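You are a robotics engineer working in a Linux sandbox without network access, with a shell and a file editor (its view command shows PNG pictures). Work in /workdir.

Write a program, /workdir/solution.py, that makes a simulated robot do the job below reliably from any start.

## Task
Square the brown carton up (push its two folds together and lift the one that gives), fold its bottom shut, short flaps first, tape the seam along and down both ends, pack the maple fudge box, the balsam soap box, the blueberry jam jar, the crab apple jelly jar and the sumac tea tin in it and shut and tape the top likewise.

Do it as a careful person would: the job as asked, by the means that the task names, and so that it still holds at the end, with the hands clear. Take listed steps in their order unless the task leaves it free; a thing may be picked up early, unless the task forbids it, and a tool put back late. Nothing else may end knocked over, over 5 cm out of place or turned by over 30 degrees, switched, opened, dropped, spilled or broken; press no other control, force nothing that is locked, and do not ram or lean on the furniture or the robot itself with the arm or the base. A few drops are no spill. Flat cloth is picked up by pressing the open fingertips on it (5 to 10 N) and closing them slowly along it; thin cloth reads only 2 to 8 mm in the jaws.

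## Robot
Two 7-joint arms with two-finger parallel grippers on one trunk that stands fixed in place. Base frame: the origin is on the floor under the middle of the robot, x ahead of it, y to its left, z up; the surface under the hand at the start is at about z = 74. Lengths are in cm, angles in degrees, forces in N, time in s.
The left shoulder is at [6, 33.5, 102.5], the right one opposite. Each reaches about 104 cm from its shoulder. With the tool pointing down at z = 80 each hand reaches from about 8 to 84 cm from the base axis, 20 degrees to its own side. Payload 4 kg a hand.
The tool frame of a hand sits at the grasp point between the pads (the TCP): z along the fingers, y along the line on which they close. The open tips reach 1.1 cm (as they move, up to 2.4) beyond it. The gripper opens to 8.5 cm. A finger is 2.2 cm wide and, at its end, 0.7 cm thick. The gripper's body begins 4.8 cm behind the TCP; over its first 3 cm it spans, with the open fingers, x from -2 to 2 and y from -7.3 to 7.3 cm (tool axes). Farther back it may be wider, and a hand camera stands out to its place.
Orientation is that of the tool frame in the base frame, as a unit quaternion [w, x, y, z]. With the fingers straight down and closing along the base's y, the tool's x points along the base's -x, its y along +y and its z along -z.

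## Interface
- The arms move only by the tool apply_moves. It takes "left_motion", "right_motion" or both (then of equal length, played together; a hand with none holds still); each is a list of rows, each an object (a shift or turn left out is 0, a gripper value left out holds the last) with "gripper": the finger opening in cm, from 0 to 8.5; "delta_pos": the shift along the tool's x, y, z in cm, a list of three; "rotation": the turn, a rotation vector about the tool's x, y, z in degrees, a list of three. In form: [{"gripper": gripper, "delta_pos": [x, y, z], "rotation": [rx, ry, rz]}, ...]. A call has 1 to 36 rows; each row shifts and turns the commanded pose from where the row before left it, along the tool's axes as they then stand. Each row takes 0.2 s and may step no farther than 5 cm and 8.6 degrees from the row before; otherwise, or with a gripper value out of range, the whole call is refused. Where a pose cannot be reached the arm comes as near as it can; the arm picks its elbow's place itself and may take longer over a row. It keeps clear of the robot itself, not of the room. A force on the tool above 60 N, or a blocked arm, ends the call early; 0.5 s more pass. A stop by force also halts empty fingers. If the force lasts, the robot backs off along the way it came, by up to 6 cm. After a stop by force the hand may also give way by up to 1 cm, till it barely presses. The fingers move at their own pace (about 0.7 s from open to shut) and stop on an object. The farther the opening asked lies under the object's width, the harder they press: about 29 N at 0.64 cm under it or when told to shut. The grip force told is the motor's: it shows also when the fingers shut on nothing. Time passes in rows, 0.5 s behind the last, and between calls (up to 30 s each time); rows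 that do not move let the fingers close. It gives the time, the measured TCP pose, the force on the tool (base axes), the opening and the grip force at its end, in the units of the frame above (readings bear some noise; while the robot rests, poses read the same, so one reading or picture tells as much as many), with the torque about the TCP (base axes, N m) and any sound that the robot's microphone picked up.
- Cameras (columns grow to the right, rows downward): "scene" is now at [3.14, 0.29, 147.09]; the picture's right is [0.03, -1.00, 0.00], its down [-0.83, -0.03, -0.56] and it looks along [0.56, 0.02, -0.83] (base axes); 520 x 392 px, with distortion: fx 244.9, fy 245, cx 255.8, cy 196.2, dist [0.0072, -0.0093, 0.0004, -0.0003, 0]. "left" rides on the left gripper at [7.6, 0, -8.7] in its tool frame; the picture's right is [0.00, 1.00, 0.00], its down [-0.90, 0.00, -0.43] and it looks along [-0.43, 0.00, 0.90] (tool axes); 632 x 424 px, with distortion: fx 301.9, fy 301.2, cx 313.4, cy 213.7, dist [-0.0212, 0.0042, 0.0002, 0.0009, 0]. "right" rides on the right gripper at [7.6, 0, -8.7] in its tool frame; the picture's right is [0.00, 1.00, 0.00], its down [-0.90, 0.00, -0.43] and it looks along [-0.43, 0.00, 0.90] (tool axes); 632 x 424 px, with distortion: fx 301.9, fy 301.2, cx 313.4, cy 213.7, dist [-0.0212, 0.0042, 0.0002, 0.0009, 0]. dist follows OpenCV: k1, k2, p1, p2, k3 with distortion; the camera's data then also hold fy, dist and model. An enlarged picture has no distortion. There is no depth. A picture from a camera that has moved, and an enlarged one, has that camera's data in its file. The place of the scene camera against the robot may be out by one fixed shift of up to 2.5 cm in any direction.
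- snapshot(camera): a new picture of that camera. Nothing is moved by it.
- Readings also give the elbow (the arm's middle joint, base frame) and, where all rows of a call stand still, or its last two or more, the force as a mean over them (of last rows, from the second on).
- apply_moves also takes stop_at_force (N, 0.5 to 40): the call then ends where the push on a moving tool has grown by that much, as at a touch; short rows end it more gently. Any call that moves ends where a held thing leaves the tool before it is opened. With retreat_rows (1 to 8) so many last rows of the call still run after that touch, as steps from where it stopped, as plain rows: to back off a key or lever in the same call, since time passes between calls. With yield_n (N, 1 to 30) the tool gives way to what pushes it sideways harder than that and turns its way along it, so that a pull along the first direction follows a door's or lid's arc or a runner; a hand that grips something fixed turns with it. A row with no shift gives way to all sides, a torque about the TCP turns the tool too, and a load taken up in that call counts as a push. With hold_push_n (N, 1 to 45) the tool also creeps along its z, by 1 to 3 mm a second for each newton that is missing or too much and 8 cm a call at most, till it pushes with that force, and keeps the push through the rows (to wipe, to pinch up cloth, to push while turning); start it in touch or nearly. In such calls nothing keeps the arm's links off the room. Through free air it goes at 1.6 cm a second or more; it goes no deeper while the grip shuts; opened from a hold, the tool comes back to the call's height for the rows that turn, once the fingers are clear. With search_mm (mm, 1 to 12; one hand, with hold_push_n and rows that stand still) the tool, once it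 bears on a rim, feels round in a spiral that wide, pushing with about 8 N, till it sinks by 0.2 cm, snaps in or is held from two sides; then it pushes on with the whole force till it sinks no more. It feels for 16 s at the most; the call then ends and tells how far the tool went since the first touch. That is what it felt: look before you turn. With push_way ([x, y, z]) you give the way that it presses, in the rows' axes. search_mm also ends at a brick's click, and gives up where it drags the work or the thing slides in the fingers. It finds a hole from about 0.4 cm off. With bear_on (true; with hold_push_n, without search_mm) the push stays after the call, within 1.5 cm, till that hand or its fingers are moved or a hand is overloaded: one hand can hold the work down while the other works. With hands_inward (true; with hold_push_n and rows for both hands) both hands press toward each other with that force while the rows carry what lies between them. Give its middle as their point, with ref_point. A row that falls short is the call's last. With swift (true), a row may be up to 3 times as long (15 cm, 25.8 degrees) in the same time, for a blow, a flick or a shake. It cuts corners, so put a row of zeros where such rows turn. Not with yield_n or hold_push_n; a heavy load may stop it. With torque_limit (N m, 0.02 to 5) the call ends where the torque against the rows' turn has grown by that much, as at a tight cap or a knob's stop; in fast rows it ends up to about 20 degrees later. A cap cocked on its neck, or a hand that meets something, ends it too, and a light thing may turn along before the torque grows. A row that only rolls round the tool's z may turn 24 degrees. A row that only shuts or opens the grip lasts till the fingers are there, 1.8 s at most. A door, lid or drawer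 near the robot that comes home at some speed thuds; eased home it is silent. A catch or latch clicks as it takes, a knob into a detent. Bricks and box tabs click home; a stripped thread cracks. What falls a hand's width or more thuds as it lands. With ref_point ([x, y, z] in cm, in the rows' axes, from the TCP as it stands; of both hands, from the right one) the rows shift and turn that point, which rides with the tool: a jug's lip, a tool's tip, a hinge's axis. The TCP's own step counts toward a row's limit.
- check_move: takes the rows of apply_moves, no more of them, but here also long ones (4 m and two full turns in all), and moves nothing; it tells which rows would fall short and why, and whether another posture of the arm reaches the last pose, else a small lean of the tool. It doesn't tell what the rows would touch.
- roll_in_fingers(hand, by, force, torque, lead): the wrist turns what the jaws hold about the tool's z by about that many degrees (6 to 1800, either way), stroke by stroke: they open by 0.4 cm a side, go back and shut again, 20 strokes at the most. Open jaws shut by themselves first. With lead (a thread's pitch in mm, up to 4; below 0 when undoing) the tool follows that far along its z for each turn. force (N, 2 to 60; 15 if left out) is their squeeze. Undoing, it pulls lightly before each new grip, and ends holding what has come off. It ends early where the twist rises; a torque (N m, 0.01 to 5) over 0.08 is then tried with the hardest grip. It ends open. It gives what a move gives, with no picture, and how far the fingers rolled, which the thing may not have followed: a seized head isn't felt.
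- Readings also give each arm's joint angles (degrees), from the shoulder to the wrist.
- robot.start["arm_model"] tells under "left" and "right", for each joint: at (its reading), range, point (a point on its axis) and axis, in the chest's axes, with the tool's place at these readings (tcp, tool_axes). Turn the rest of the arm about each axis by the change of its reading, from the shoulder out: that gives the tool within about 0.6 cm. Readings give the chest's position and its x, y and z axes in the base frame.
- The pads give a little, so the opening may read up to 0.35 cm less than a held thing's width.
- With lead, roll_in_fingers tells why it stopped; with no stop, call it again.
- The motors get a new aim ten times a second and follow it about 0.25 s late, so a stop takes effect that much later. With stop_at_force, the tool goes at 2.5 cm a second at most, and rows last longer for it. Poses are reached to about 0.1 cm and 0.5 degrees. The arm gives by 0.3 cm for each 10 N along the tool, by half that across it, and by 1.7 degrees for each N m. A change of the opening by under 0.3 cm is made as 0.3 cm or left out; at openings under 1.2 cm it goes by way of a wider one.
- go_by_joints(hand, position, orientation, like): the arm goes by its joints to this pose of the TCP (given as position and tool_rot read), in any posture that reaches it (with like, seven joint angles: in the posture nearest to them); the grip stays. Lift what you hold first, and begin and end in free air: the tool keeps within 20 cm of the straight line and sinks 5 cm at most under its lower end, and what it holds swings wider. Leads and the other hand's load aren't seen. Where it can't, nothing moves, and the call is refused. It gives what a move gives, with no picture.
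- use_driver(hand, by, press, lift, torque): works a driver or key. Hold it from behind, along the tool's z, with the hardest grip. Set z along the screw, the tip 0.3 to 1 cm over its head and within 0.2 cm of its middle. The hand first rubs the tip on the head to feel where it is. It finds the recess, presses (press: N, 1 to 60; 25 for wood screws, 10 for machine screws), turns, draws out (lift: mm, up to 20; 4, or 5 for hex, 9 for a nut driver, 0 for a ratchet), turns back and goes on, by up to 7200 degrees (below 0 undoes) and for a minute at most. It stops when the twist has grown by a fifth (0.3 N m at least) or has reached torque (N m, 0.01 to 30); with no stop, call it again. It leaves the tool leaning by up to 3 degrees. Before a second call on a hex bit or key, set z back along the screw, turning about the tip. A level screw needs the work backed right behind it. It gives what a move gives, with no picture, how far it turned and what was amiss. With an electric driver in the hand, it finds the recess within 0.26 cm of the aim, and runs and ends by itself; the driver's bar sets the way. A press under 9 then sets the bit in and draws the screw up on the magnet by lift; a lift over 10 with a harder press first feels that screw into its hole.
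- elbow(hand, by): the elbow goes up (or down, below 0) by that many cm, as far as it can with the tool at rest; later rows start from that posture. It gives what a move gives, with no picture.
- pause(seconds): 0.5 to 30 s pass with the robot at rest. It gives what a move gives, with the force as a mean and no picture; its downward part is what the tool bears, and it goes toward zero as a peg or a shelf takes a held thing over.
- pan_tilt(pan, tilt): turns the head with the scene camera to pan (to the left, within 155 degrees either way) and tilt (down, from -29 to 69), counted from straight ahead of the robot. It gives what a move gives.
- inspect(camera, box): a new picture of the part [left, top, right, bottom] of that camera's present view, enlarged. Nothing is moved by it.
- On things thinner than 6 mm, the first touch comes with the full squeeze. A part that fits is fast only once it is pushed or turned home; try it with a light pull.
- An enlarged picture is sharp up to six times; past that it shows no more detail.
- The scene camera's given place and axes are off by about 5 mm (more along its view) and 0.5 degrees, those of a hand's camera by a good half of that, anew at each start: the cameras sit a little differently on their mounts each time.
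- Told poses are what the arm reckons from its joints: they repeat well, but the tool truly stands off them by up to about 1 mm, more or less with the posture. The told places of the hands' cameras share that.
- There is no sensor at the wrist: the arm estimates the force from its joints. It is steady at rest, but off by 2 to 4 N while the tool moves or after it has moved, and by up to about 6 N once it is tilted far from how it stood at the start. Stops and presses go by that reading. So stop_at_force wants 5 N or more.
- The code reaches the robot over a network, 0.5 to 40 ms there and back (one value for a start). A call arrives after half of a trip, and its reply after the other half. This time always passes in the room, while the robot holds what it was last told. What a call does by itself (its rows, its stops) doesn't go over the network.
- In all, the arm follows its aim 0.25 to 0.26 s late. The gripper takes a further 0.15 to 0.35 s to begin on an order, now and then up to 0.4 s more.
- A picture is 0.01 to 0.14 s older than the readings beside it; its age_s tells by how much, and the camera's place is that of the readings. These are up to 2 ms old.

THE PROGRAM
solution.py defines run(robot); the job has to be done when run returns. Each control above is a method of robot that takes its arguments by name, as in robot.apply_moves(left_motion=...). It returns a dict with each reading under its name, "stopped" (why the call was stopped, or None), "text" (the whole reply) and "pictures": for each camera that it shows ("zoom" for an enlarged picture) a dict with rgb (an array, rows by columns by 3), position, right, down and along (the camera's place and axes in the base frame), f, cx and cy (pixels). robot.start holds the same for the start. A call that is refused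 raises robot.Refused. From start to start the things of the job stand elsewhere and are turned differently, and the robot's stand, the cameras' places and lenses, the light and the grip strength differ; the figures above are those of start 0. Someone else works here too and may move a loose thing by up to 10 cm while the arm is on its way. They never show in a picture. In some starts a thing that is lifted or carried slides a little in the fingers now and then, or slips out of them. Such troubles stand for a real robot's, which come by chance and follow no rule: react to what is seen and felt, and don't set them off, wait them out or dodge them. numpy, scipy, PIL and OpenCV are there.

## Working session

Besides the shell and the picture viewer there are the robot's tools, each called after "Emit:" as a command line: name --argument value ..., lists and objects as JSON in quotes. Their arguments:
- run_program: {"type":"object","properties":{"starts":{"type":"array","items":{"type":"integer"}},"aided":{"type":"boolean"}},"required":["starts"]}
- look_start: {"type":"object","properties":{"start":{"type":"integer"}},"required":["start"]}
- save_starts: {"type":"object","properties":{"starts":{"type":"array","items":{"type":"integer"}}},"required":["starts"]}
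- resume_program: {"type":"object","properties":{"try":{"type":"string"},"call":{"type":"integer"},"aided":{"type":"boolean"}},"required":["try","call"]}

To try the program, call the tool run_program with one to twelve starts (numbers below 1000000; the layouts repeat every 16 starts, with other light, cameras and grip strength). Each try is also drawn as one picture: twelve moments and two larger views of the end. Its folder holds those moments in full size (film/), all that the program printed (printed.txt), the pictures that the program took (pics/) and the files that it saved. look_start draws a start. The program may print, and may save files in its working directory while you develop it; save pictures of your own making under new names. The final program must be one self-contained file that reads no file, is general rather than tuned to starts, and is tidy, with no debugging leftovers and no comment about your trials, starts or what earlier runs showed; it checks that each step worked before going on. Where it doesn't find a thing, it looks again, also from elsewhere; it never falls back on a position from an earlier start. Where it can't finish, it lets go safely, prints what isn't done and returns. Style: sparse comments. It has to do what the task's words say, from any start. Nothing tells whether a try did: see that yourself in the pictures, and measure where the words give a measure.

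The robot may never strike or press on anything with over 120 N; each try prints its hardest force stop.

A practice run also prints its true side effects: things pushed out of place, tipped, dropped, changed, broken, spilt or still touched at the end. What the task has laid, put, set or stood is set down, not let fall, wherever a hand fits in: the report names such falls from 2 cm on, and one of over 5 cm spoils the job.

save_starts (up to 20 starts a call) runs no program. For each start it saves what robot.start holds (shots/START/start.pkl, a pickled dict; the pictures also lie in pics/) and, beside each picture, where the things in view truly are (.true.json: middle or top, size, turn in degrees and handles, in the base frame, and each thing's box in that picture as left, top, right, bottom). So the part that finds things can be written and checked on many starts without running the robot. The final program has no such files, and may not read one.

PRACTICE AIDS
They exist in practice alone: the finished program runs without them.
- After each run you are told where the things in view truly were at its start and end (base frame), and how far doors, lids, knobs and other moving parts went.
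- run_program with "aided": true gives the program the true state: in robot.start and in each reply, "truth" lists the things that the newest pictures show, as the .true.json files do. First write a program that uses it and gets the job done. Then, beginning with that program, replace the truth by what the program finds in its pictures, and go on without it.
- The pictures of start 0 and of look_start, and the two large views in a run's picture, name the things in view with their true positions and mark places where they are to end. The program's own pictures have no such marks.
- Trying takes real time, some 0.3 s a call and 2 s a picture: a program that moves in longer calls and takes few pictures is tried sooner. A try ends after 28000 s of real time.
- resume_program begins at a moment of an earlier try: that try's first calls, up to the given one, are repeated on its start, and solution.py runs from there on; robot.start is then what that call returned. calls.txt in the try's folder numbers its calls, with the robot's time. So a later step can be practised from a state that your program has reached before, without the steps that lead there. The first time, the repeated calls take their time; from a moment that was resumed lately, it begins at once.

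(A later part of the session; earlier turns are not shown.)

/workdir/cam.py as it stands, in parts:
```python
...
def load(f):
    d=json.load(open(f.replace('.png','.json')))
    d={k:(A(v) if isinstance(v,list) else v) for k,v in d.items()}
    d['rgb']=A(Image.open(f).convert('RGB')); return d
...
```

View /workdir/v/m.png

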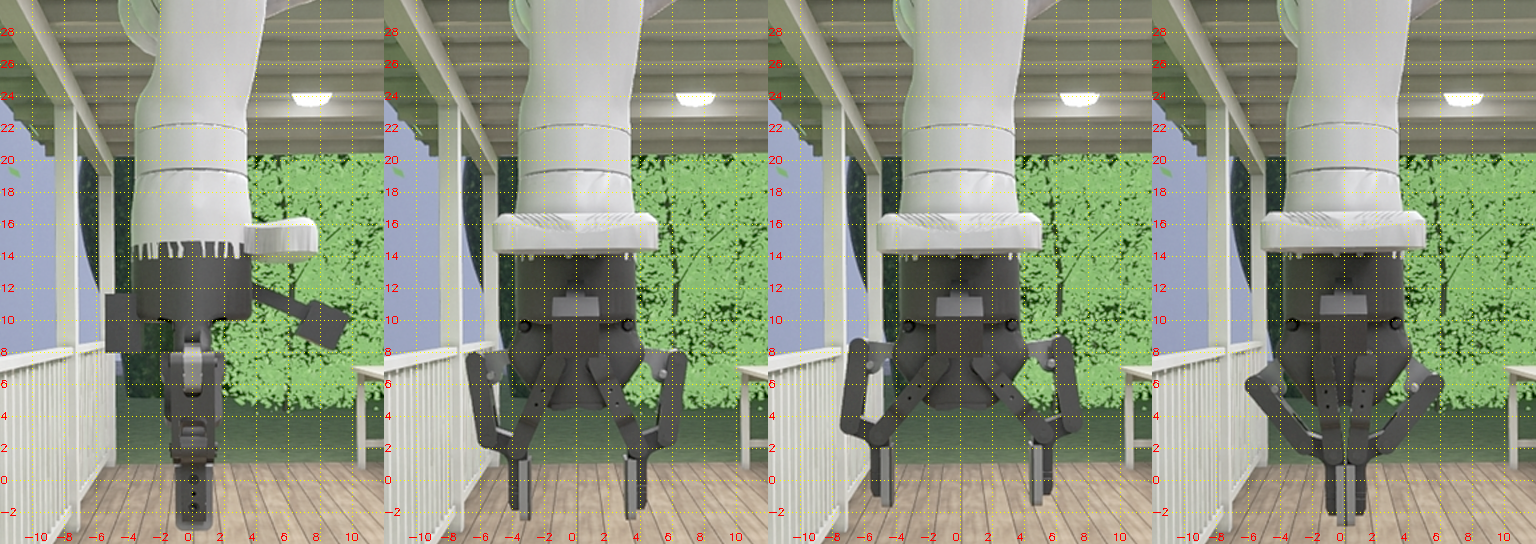

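```bash
cd /workdir
for r in 018 020 021 022 024 027; do echo "#### $r"; sed -n '/^def run/,$p' runs/${r}_start7/solution.py; done
```

```text
#### 018
def run(robot):
    b = Bot(robot)
    arms = {h: Arm(robot.start, h) for h in HANDS}
    T = {t['name']: t for t in robot.start['truth']}
    c = A(T['brown carton']['centre']); c[2] = 74
    g = 5.0
    tr = tip_reach(g)
    def edge(p, out, beta):
        R = tool(-UP * cosd(beta) - out * sind(beta), out)
        return p - R[:, 2] * tr + R[:, 0] * 1.1, R
    pl = c + Y * 12.0 + UP * 0.42
    pr = c - Y * 29.0 + UP * 0.97
    for h, (p, R) in (('right', edge(pr - Y, -Y, 20)), ('left', edge(pl + Y * 0.5, Y, 9))):
        cost, q = arms[h].posture([(p + UP * 15, R), (p, R)])
        b.swing(h, (p + UP * 15, R), q)
    b.move(left=edge(pl + Y * .5 + UP * 2, Y, 9), right=edge(pr - Y + UP * 2, -Y, 20), grip={'left': g, 'right': g})
    b.move(left=edge(pl + Y * .5, Y, 9), right=edge(pr - Y, -Y, 20), step=1)
    b.move(left=edge(pl - Y * .3, Y, 9), right=edge(pr + Y * .3, -Y, 20), step=0.4)
    b.move(left=edge(pl - Y * .3, Y, 9), right=edge(pr + Y * .3 + UP * 1.5, -Y, 20), step=0.4)
    for k in range(1, 8):
        ok = b.move(left=edge(pl - Y * (.3 + .3 * k), Y, 9), right=edge(pr + Y * (.3 + .3 * k) + UP * 1.5, -Y, 20), step=0.4)
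        T = tru(b, k)
        if T['left wall']['now'] > 5 or not ok: break
    def shift(a): return -Y * 13 * (1 - cosd(a))
    def arc(a):
        return c + shift(a) + Y * -12 + 17 * (-Y * cosd(a) + UP * sind(a)) + UP * 0.38 + Y * 0.2 * cosd(a)
    def foot(a):
        be = np.interp(a, [50, 90], [9, 20])
        return edge(pl + shift(a) + UP * (2.2 * sind(be) - 0.3) + Y * np.interp(a, [50, 90], [0, 0.25]), Y, be)
    for a0, a1 in ((8, 20), (20, 50), (50, 90)):
        S = np.linspace(a0, a1, 6)[1:]
        b.move(right=[edge(arc(a), -Y, 20) for a in S], left=[foot(a) for a in S], step=1)
        tru(b, a1)
    c = c + shift(90)
    p, R = b.aim['right']
    b.move(right=(p - UP * 0.5, R), step=0.3, rest=2)
    b.move(right=b.aim['right'], rest=4, hold_push_n=14, bear_on=True)
    tru(b, 'press')
    p, R = b.aim['left']
    b.move(left=[(p + Y * 2, R), (p + Y * 4 + UP * 10, R)], step=1.5)
    T = tru(b, 'left away')
    hinge = c - X * 4.7 + Y * 12 + UP * 6
    def pose(a, r=6.3):
        d = -X * cosd(a) - Y * sind(a); n = Y * cosd(a) - X * sind(a)
        w = np.interp(a, [0, 120], [15, 60])
        h = X * sind(w) - Y * cosd(w)
        R = tool(h * cosd(22) - UP * sind(22), np.cross(h, UP))
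        return hinge + d * r + n * (0.33 + 1.1 * abs(R[:, 0] @ n) + 0.7 * abs(R[:, 1] @ n)) - R[:, 2] * 2.38, R
    path = [pose(a) for a in range(-20, 130, 20)]
    path.insert(0, (path[0][0] + UP * 8 + Y * 2, path[0][1]))
    cost, q = arms['left'].posture(path, b.joints('left'))
    print(cost, q, b.joints('left'))
    b.grip(left=0)
    b.swing('left', path[0], q)
    b.move(left=path[1])
    for top in (30, 60, 90, 110, 130):
        b.move(left=[pose(a) for a in range(0, top + 1, 10)], step=2, rest=3)
        tru(b, top)
        b.move(left=[pose(a) for a in range(top, -21, -10)], step=2)
        tru(b, 'released')
    p, R = b.aim['right']
    b.move(right=(p + UP * 3 - Y * 2, R), step=0.5, rest=5)
    tru(b, 'free')
    robot.pause(seconds=20)
    tru(b, 'later')
#### 020
def run(robot):
    b = Bot(robot)
    arms = {h: Arm(robot.start, h) for h in HANDS}
    c = A([42.1, -23.1, 74])
    def top(v, out, h, gap):
        R = tool(-UP * cosd(20) - out * sind(20), out)
        return c + Y * v + UP * (17.67 + h) - R[:, 2] * tip_reach(gap) - R[:, 0] * 1.1 * np.sign(-R[2, 0]), R
    p, R = b.aim['left']
    b.move(left=[(p + UP * 10, R), top(11, Y, 2, 5), top(11, Y, 0.3, 5)])
    b.move(left=b.aim['left'], rest=5, hold_push_n=10, bear_on=True)
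    tru(b, 'left on top')
    p, R = b.aim['right']
    b.move(right=[(p - R[:, 2] * 3, R), top(0, -Y, 2, 7), top(0, -Y, .3, 7)], grip={'right': 7})
    b.move(right=b.aim['right'], rest=6, hold_push_n=16, bear_on=True)
    tru(b, 'right on top')
    b.move(left=[top(11, Y, 3, 5), top(18, Y, 3, 5)], grip={'left': 0})
    tru(b, 'left off')
    hinge = c - X * 4.7 + Y * 12 + UP * 5.2
    def pose(a, r=6.3):
        d = -X * cosd(a) - Y * sind(a); n = Y * cosd(a) - X * sind(a)
        w = np.interp(a, [0, 120], [25, 60]); pitch = np.interp(a, [0, 30, 90], [50, 45, 26])
        h = X * sind(w) - Y * cosd(w)
        R = tool(h * cosd(pitch) - UP * sind(pitch), np.cross(h, UP))
        return hinge + d * r + n * (0.33 + 1.1 * abs(R[:, 0] @ n) + 0.7 * abs(R[:, 1] @ n)) - R[:, 2] * 2.38, R
    path = [pose(a) for a in range(-10, 131, 20)]
    path.insert(0, (path[0][0] + UP * 8 + Y * 2, path[0][1]))
    cost, q = arms['left'].posture(path, b.joints('left'))
    print(cost, q, b.joints('left'))
    b.swing('left', path[0], q)
    tru(b, 'swung')
    b.move(left=path[1])
    for top in (30, 60, 90, 110, 130):
        b.move(left=[pose(a) for a in range(0, top + 1, 10)], step=2, rest=3)
        tru(b, top)
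        b.move(left=[pose(a) for a in range(top, -11, -10)], step=2)
        tru(b, 'released')
    p, R = b.aim['right']
    b.move(right=(p + UP * 3 - Y * 2, R), step=0.5, rest=5)
    tru(b, 'free')
    robot.pause(seconds=20)
    tru(b, 'later')
#### 021
def run(robot):
    b = Bot(robot)
    arms = {h: Arm(robot.start, h) for h in HANDS}
    c = A([42.1, -23.1, 74])
    hinge = c - X * 4.7 + Y * 12 + UP * 5.2
    def pose(a, r=6.3):
        d = -X * cosd(a) - Y * sind(a); n = Y * cosd(a) - X * sind(a)
        w = np.interp(a, [0, 120], [25, 60]); pitch = np.interp(a, [0, 30, 90], [48, 45, 26])
        h = X * sind(w) - Y * cosd(w)
        R = tool(h * cosd(pitch) - UP * sind(pitch), np.cross(h, UP))
        return hinge + d * r + n * (0.33 + 1.1 * abs(R[:, 0] @ n) + 0.7 * abs(R[:, 1] @ n)) - R[:, 2] * 2.38, R
    path = [pose(a) for a in range(-10, 131, 20)]
    path.insert(0, (path[0][0] + UP * 4 + Y * 4, path[0][1]))
    path.insert(0, (path[0][0] + UP * 18 + X * 6, path[0][1]))
    cost, q = arms['left'].posture(path, b.joints('left'))
    print(cost, q, b.joints('left'))
    b.move(left=(A([42, 5, 103.]), b.aim['left'][1]))
    b.swing('left', path[0], q)
    tru(b, 'swung')
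    b.move(left=path[1:3], step=2)
    for top in (30, 60, 90, 110, 130):
        b.move(left=[pose(a) for a in range(0, top + 1, 10)], step=2, rest=3)
        tru(b, top)
        b.move(left=[pose(a) for a in range(top, -11, -10)], step=2)
        tru(b, 'released')
    p, R = b.aim['right']
    b.move(right=(p + UP * 3 - Y * 2, R), step=0.5, rest=5)
    tru(b, 'free')
    robot.pause(seconds=20)
    tru(b, 'later')
#### 022
def run(robot):
    b = Bot(robot)
    arms = {h: Arm(robot.start, h) for h in HANDS}
    c = A([42.2, -23.4, 82.83])
    g = 6.0
    def clamp(h, c, C, d):
        s = 1 if h == 'left' else -1
        return c + C @ A([0, s * (12.33 + tip_reach(g) + d), 3.2]), C @ tool(-Y * s, UP)
    c1 = A([44, -20, 87.5])
    def cpose(t):
        C = rot(Y, 90 * t)
        p = c + (c1 - c) * t
        p[2] = 74 + 13.5 * sind(90 * t) + 8.83 * cosd(90 * t) + 1.5
        return p, C
    I = np.eye(3)
    for h in HANDS:
        p, R = clamp(h, c, I, 3)
        path = [(p + UP * 20, R), (p, R)] + [clamp(h, *cpose(t), 0) for t in (0, .25, .5, .75, 1)]
        cost, q = arms[h].posture(path, b.joints(h))
        print(h, cost, q, b.joints(h))
        a, Ra = b.aim[h]
        b.move(**{h: [(a + Y * (3 if h == 'left' else 0) + UP * 3, Ra), (A([44, a[1] + (4 if h == 'left' else -10), 106]), Ra)]}, grip={h: g})
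        b.swing(h, path[0], q)
    tru(b, 'swung')
    b.move(**{h: clamp(h, c, I, 3) for h in HANDS}, step=3)
    b.move(**{h: clamp(h, c, I, -0.5) for h in HANDS}, step=0.6, rest=2)
    tru(b, 'clamped'); st(b)
    b.move(**{h: [clamp(h, *cpose(t), -0.5) for t in np.linspace(0, 0.5, 5)] for h in HANDS}, step=2, turn=5)
    tru(b, 'half')
    b.move(**{h: [clamp(h, *cpose(t), -0.5) for t in np.linspace(0.5, 1, 5)] for h in HANDS}, step=2, turn=5)
    tru(b, 'up')
    b.move(**{h: clamp(h, c1, rot(Y, 90), -0.5) for h in HANDS}, step=0.5, rest=2)
    tru(b, 'down')
    b.move(**{h: clamp(h, c1, rot(Y, 90), 3) for h in HANDS}, step=0.6)
    T = tru(b, 'free'); st(b)
    for n, t in T.items(): print(n, t.get('centre'), t.get('pivot'), t.get('axis'), t.get('now'))
#### 024
def run(robot):
    b = Bot(robot)
    arms = {h: Arm(robot.start, h) for h in HANDS}
    c = A([44, -20, 92.7])
    def frame(yaw): return rot(UP, yaw) @ X, rot(UP, yaw) @ Y
    def pinch(c, yaw, up=0):
        s, l = frame(yaw)
        return c + l * 8.67 + UP * (4.6 + up), tool(-UP, s)
    c0 = A([44, -19.6, 92.7])
    s, l = frame(15)
    def short(e, a, r=6.8):
        d, n = UP * cosd(a) - e * s * sind(a), e * s * cosd(a) + UP * sind(a)
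        return touch(c + s * 12 * e - UP * 0.4 - l * 2.5 + d * r + n * 0.33, n, tool(-UP, -s), 0)
    def long(e, a, r=6.0, gap=5):
        d, n = UP * cosd(a) - e * l * sind(a), e * l * cosd(a) + UP * sind(a)
        return touch(c + l * 8.5 * e + d * r + n * 0.33, n, tool(-UP * cosd(35) - e * l * sind(35), e * l), gap)
    def hold(h): return touch(c - l * 4.5 + UP * h, UP, tool(-UP, -l), 8.5)
    def up(P, h): return P[0] + UP * h, P[1]
    b.move(left=(b.aim['left'][0] + Y * 3, b.aim['left'][1]), right=(b.aim['right'][0] - Y * 3, b.aim['right'][1]))
    b.move(left=(A([42, 18, 100.]), b.aim['left'][1]), right=(A([42, -50, 100.]), b.aim['right'][1]))
    pl = [(A([38, 18, 104.]), pinch(c0, 90)[1]), pinch(c0, 90, 7), pinch(c0, 90), pinch(c, 50), pinch(c, 15), pinch(c, 15, 8), up(long(1, -10), 6), long(1, 0), long(1, 90)]
    pr = [(A([42, -55, 104.]), short(1, 0)[1]), up(short(1, -10), 5), short(1, 0), short(1, 130), up(short(-1, 0), 6), short(-1, 0), short(-1, 130), hold(12), hold(0), hold(12), up(long(-1, -10), 6), long(-1, 0), long(-1, 90)]
    cost, q = arms['right'].posture(pr, b.joints('right')); print(cost, q)
    b.swing('right', pr[0], q)
    cost, q = arms['left'].posture(pl, b.joints('left')); print(cost, q)
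    b.swing('left', pl[0], q)
    b.move(left=pl[1], grip={'left': 5})
    b.move(left=pinch(c0, 90), step=2)
    b.grip(left=0)
    tru(b, 'pinched'); st(b)
    b.move(left=[pinch(c0 + (c - c0) * t, 90 - 75 * t) for t in np.linspace(0, 1, 8)[1:]], step=2, turn=5)
    tru(b, 'turned')
    b.grip(right=0)
    for e in (1, -1):
        b.move(right=[up(short(e, -10), 5), short(e, -10)])
        b.move(right=[short(e, a) for a in range(0, 136, 15)], step=2, rest=2)
        tru(b, e)
        b.move(right=(b.aim['right'][0] * [1, 1, 0] + UP * (c[2] + 12.5), b.aim['right'][1]))
        tru(b, 'released')
    b.move(right=hold(12), grip={'right': 8.5})
    b.move(right=hold(-0.3), step=2, rest=2)
    tru(b, 'hold')
    b.grip(left=5)
    b.move(left=[pinch(c, 15, 8), up(long(1, -15), 6), long(1, -10)], step=3)
    b.move(left=[long(1, a) for a in range(0, 91, 10)], step=1.5, rest=2)
    tru(b, 'long 1')
    b.move(right=[hold(12), up(long(-1, -15), 6)], grip={'right': 8.5})
    b.move(right=long(-1, -10), grip={'right': 5}, step=3)
    tru(b, 'right out')
    b.move(right=[long(-1, a) for a in range(0, 91, 10)], step=1.5, rest=2)
    T = tru(b, 'long 2'); st(b)
    for n, t in T.items(): print(n, t.get('centre'), t.get('pivot'), t.get('axis'), t.get('now'))
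#### 027
def run(robot):
    b = Bot(robot)
    arms = {h: Arm(robot.start, h) for h in HANDS}
    c = A([45.35, -19.9, 92.87]); s, l = frame(15)
    G0 = rot(UP, 5); g0 = A([43.8 - 8.7, -52.8 - 2.43, 76.8])
    p, R = hand(g0, G0)
    path = [(p + UP * 20, R), (p, R)] + stand_up(g0, G0, -30, A([-3, -6, 0]))
    path.append((path[-1][0] + UP * 8, path[-1][1]))
    P0 = c + s * 12.33 - UP * 6
    pre = at(P0 + s * 3 - l * 18, s, UP, -75)
    path += [between(path[-1], pre, t) for t in (.25, .5, .75, 1)] + [at(P0 + s * 3, s, UP, -65), at(P0, s, UP, -65)]
    rest = [at(P0 + UP * 6, s, UP, -70), at(c + s * 12.3, UP, -s, -10), at(c, UP, -s, -20), at(c - s * 12.3, UP, -s, -45), at(c - s * 12.3, -s, -UP, 25), at(c - s * 12.3 - UP * 6, -s, -UP, 10), at(c - s * 12.3 - UP * 6, -s, -UP, 55)]
    cost, q = arms['right'].posture(path + rest)
    print(cost, q)
    if q is None:
        cost, q = arms['right'].posture(path)
        print(cost, q)
    b.swing('right', path[0], q)
    b.move(right=path[1], step=3, rest=2)
    b.grip(right=0)
    def gun(tag):
        T = {t['name']: t for t in robot.snapshot(camera='right')['truth']}
        g = T.get('red tape gun'); p, R = b.pose('right')
        print(tag, b.force('right'), b.now['right_torque'], b.gap('right'), g and [(R.T @ (A(v) - p)).round(1) for v in (g['centre'], g['handles'][0])])
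    gun('gripped')
    b.move(right=path[2:10], step=2, rest=3)
    gun('stood')
    b.move(right=path[10:16], step=3, rest=3)
    gun('turned'); st(b)
    robot.pan_tilt(pan=-25, tilt=52)
    tru(b, 'ready')
```

```bash
cd /workdir && cat > vis0.py <<'E'
import json,glob,pickle,numpy as np,cv2
A=np.array
def project(pic,P):
    d=A(P,float)-pic['position']; z=np.maximum(d@pic['along'],1e-3)
    x,y=d@pic['right']/z,d@pic['down']/z
    if 'dist' in pic:
        k1,k2,p1,p2,k3=pic['dist']; r=np.minimum(x*x+y*y,3); k=1+r*(k1+r*(k2+r*k3))
        x,y=x*k+2*p1*x*y+p2*(r+2*x*x),y*k+p1*(r+2*y*y)+2*p2*x*y
    return np.stack([pic['cx']+pic['f']*x,pic['cy']+pic.get('fy',pic['f'])*y],-1).astype(np.float32)
def truth(k):
    T={}
    for f in glob.glob(f'shots/{k}/pics/*.true.json'):
        d=json.load(open(f))
        for t in (d if isinstance(d,list) else d.get('things',d)): T[t['name']]=t
    return T
def start(k): return pickle.load(open(f'shots/{k}/start.pkl','rb'))
E
python3 - <<'E'
from vis0 import *
S=2.6; tiles=[]
for k in range(16):
    p=start(k)['pictures']['scene']; p={a:(A(v) if isinstance(v,list) else v) for a,v in p.items()}
    xs=np.arange(105,5,-1/S); ys=np.arange(65,-85,-1/S)
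    Yg,Xg=np.meshgrid(ys,xs)
    uv=project(p,np.stack([Xg,Yg,74+0*Xg],-1))
    im=cv2.remap(p['rgb'],uv[...,0],uv[...,1],cv2.INTER_LINEAR)
    for x in range(20,101,20): im[int((105-x)*S),::4]=(255,255,0); cv2.putText(im,str(x),(0,int((105-x)*S)),0,.35,(255,255,0))
    for y in range(-80,61,20): im[::4,int((65-y)*S)]=(255,255,0); cv2.putText(im,str(y),(int((65-y)*S),im.shape[0]-2),0,.35,(255,255,0))
    for n,t in truth(k).items():
        if 'carton ' in n and 'leaf' not in n: continue
        c=t['centre']; cv2.circle(im,(int((65-c[1])*S),int((105-c[0])*S)),2,(0,255,255),-1)
    cv2.putText(im,str(k),(20,15),0,.6,(255,0,0),2)
    tiles.append(im)
cv2.imwrite('v/m.png',np.vstack([np.hstack(tiles[i:i+4]) for i in range(0,16,4)])[...,::-1])
print(truth(7)['carton leaflet'], truth(9)['carton leaflet'])
E
```

```text
{'name': 'carton leaflet', 'centre': [82.9, -18.0, 87.3], 'size': [42.0, 19.3, 26.5], 'yaw': -90.0, 'tilt': 0, 'foot_top_z': [74.0, 100.5], 'box': [-8, 279, 205, 386]} {'name': 'carton leaflet', 'centre': [71.6, -18.0, 87.3], 'size': [42.0, 19.3, 26.5], 'yaw': -106.0, 'tilt': 0, 'foot_top_z': [74.0, 100.5], 'box': [-9, 232, 171, 430]}
```

View /workdir/v/m.png

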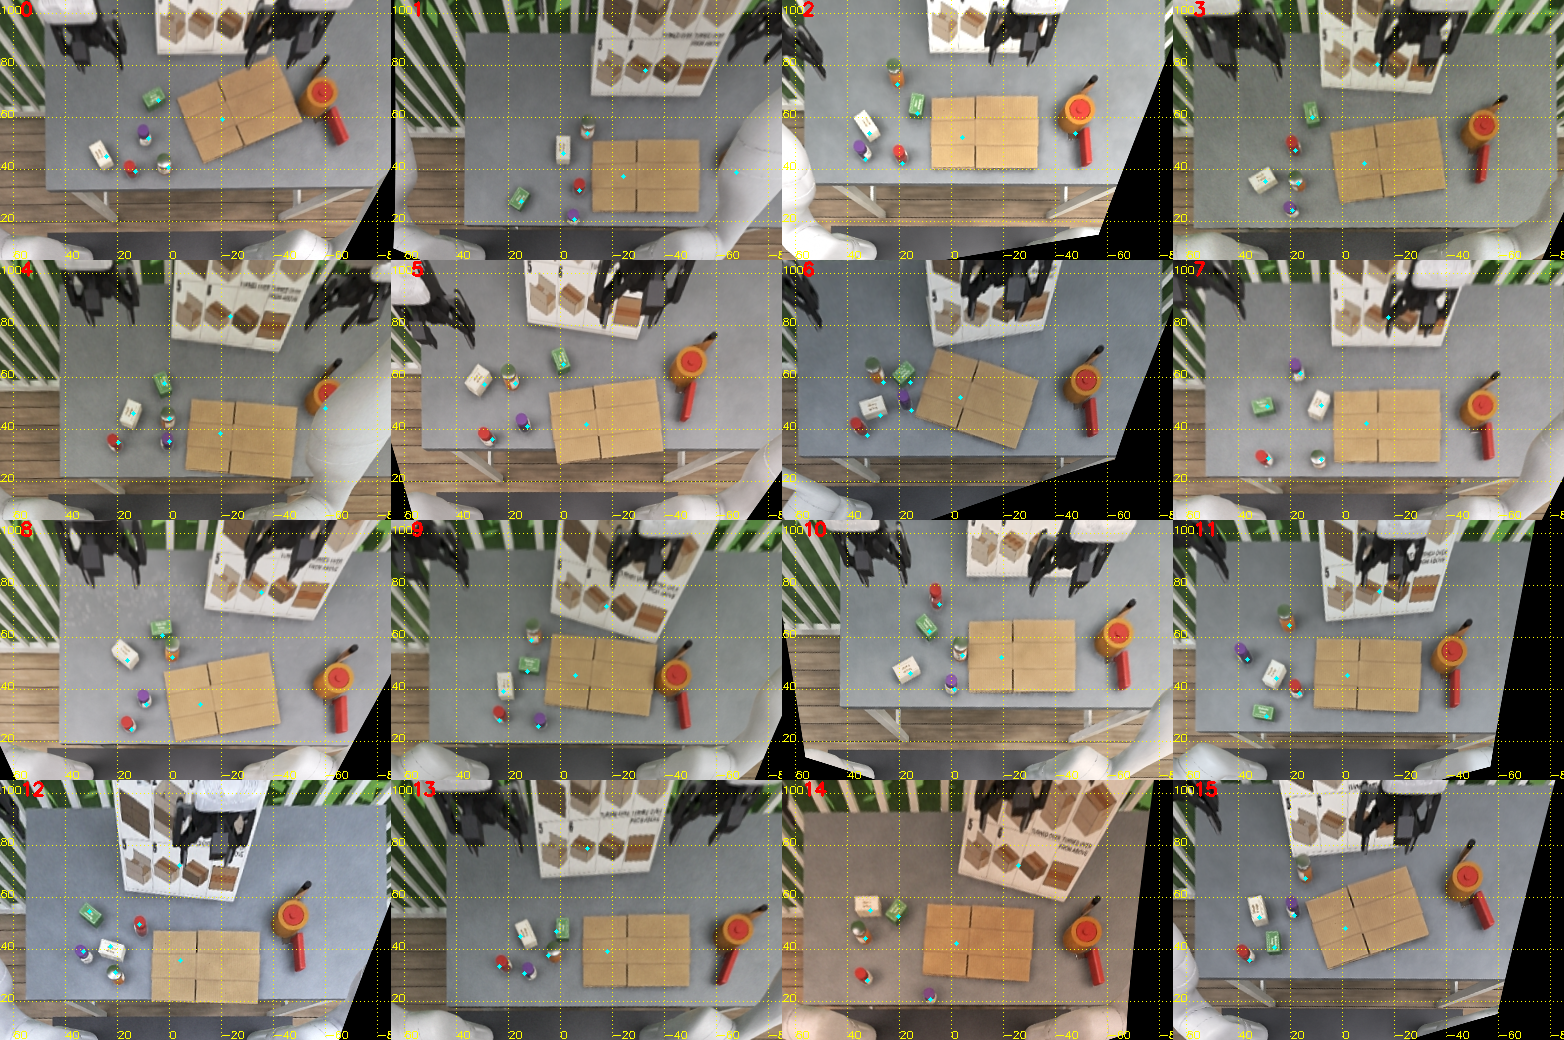

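```bash
cd /workdir && ls && cat lib.py
```

```text
cam.py
crop.py
dbg.py
e.py
e25.py
e26.py
gun.py
h.py
lib.py
lib0.py
mk.sh
mont.py
pics
reach1.py
reach2.py
runs
shots
solution.py
srs.py
start0
t.py
t1.py
v
vis0.py
import numpy as np
import cv2
from scipy.spatial.transform import Rotation as Rot

A = np.array
UP = A([0.0, 0.0, 1.0])
HANDS = ('left', 'right')


def unit(v):
    v = A(v, float)
    return v / np.linalg.norm(v)


def rot(axis, deg):
    return Rot.from_rotvec(unit(axis) * np.radians(deg)).as_matrix()


def rotvec(R):
    return Rot.from_matrix(R).as_rotvec()


def from_quat(q):
    return Rot.from_quat([q[1], q[2], q[3], q[0]]).as_matrix()


def to_quat(R):
    x, y, z, w = Rot.from_matrix(R).as_quat()
    return [float(w), float(x), float(y), float(z)]


def tool(z, x):
    """Tool axes with the fingers along z and the camera's side toward x."""
    z = unit(z)
    x = unit(A(x, float) - z * (A(x, float) @ z))
    return np.column_stack([x, np.cross(z, x), z])


def between(a, b, t):
    turn = Rot.from_rotvec(rotvec(a[1].T @ b[1]) * t).as_matrix()
    return a[0] + (b[0] - a[0]) * t, a[1] @ turn


def tip_reach(gap):
    return 2.38 - 1.25 * (gap / 8.5) ** 2.4


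class Arm:
    """Kinematics of one arm, in the base frame."""

    def __init__(self, start, hand):
        model = start['arm_model'][hand]
        chest, axes = A(start['chest position']), A(start['chest axes']).T
        self.side = 1 if hand == 'left' else -1
        self.at = np.radians(model['at'])
        self.low, self.high = np.radians(model['range']).T
        self.point = A(model['point']) @ axes.T + chest
        self.axis = A([unit(a) for a in model['axis']]) @ axes.T
        self.tcp = axes @ model['tcp'] + chest
        self.axes = axes @ A(model['tool_axes']).T
        self.cross = [np.cross(np.eye(3), a) for a in self.axis]

    def forward(self, q):
        R, t = np.eye(3), np.zeros(3)
        points, axes = np.empty((7, 3)), np.empty((7, 3))
        for i, angle in enumerate(q - self.at):
            points[i], axes[i] = R @ self.point[i] + t, R @ self.axis[i]
            K = self.cross[i]
            R = R @ (np.eye(3) + np.sin(angle) * K + (1 - np.cos(angle)) * K @ K)
            t = points[i] - R @ self.point[i]
        return R @ self.tcp + t, R @ self.axes, points, axes

    def solve(self, pose, q, rounds=40):
        q = A(q, float)
        for _ in range(rounds):
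            p, R, points, axes = self.forward(q)
            miss = np.r_[(pose[0] - p) / 30, cv2.Rodrigues(pose[1] @ R.T)[0].ravel()]
            size = np.linalg.norm(miss)
            if size < 2e-3:
                return q
            J = np.vstack([np.cross(axes, p - points).T / 30, axes.T])
            step = J.T @ np.linalg.solve(J @ J.T + 2e-3 * np.eye(6), miss * min(1, 0.5 / size))
            q = np.clip(q + step, self.low, self.high)
        return None

    def cost(self, q):
        _, _, points, _ = self.forward(q)
        room = np.degrees(np.minimum(q - self.low, self.high - q))
        elbow, wrist = points[3], points[5]
        cost = np.sum(np.maximum(0, 1 - room / 30) ** 2) * 4
        cost += (max(0, 118 - elbow[2]) / 15) ** 2 + (max(0, 30 - self.side * elbow[1]) / 20) ** 2
        cost += (max(0, 15 - abs(np.degrees(q[5]))) / 15) ** 2
        return cost + 0.1 * (q[2] ** 2 + q[4] ** 2) + (q[1] < 0) * 0.5

    def posture(self, poses, near=None):
        """The joint angles at the first pose from which all the poses are best reached."""
        seeds = [] if near is None else [np.radians(near)]
        for q1 in (-60, -20, 20):
            for q3 in (-50, 0, 50):
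                for q5, q6 in ((0, 70), (80, 60), (-80, 60), (0, -50)):
                    seeds.append(np.radians([q1, 40, q3, 80, q5, q6, 0]))
        best = (np.inf, None)
        for seed in seeds:
            q = seed.copy()
            q[6] = self.spin(q, poses[0][1])
            q = first = self.solve(poses[0], q)
            worst = 0
            for pose in poses:
                q = None if q is None else self.solve(pose, q)
                worst = np.inf if q is None else max(worst, self.cost(q))
                if worst >= best[0]:
                    break
            else:
                best = (worst, np.degrees(first))
        return best

    def spin(self, q, R):
        _, now, _, axes = self.forward(q)
        angle = q[6] + np.arctan2(np.cross(now[:, 0], R[:, 0]) @ axes[6], now[:, 0] @ R[:, 0])
        return np.clip((angle + np.pi) % (2 * np.pi) - np.pi, self.low[6], self.high[6])


class Bot:
    """Moves the hands through poses (position, axes) given in the base frame."""

    def __init__(self, robot):
        self.robot = robot
        self.now = robot.start
        self.aim = {h: self.pose(h) for h in HANDS}

    def pose(self, hand):
        return A(self.now[hand + '_position']), from_quat(self.now[hand + '_tool_rot'])

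    def force(self, hand):
        return A(self.now[hand + '_force'])

    def gap(self, hand):
        return self.now[hand + '_finger_gap']

    def joints(self, hand):
        return self.now[hand + '_joint angles']

    def move(self, step=4.5, turn=8.0, grip=None, rest=0, **kw):
        """left=/right= are a pose or equally long lists of poses. True if all rows were run."""
        paths = {h: kw.pop(h) for h in HANDS if h in kw}
        paths = {h: [p] if isinstance(p, tuple) else list(p) for h, p in paths.items()}
        grip = grip or {}
        dense = {h: [self.aim[h]] for h in {*paths, *grip}}
        for i in range(max(map(len, paths.values()), default=0)):
            legs = {h: (dense[h][-1], paths[h][i] if h in paths else dense[h][-1]) for h in dense}
            n = max(max(np.linalg.norm(b[0] - a[0]) / step, np.degrees(np.linalg.norm(rotvec(a[1].T @ b[1]))) / turn)
                    for a, b in legs.values())
            n = max(1, int(np.ceil(n - 1e-6)))
            for h, (a, b) in legs.items():
                dense[h] += [between(a, b, (k + 1) / n) for k in range(n)]
        rows = {}
        for h, poses in dense.items():
            poses += [poses[-1]] * rest
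            rows[h] = [{'delta_pos': (a[1].T @ (b[0] - a[0])).tolist(),
                        'rotation': np.degrees(rotvec(a[1].T @ b[1])).tolist()} for a, b in zip(poses, poses[1:])]
            if h in grip:
                rows[h][0]['gripper'] = float(grip[h])
        count = len(next(iter(rows.values())))
        for i in range(0, count, 36):
            self.now = self.robot.apply_moves(**{h + '_motion': r[i:i + 36] for h, r in rows.items()}, **kw)
            short = any('out of reach' in key for key in self.now)
            if self.now['stopped'] or short:
                print('!!', self.now['stopped'], [(k, v) for k, v in self.now.items() if 'out of reach' in k])  # DBG
                self.aim.update({h: self.pose(h) for h in rows})
                return False
            self.aim.update({h: dense[h][min(i + 36, count)] for h in rows})
        return True

    def grip(self, **gaps):
        return self.move(grip=gaps, rest=1)

    def swing(self, hand, pose, like=None):
        self.now = self.robot.go_by_joints(hand=hand, position=pose[0].tolist(), orientation=to_quat(pose[1]),
                                           **({} if like is None else {'like': list(map(float, like))}))
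        self.aim[hand] = self.pose(hand)
```

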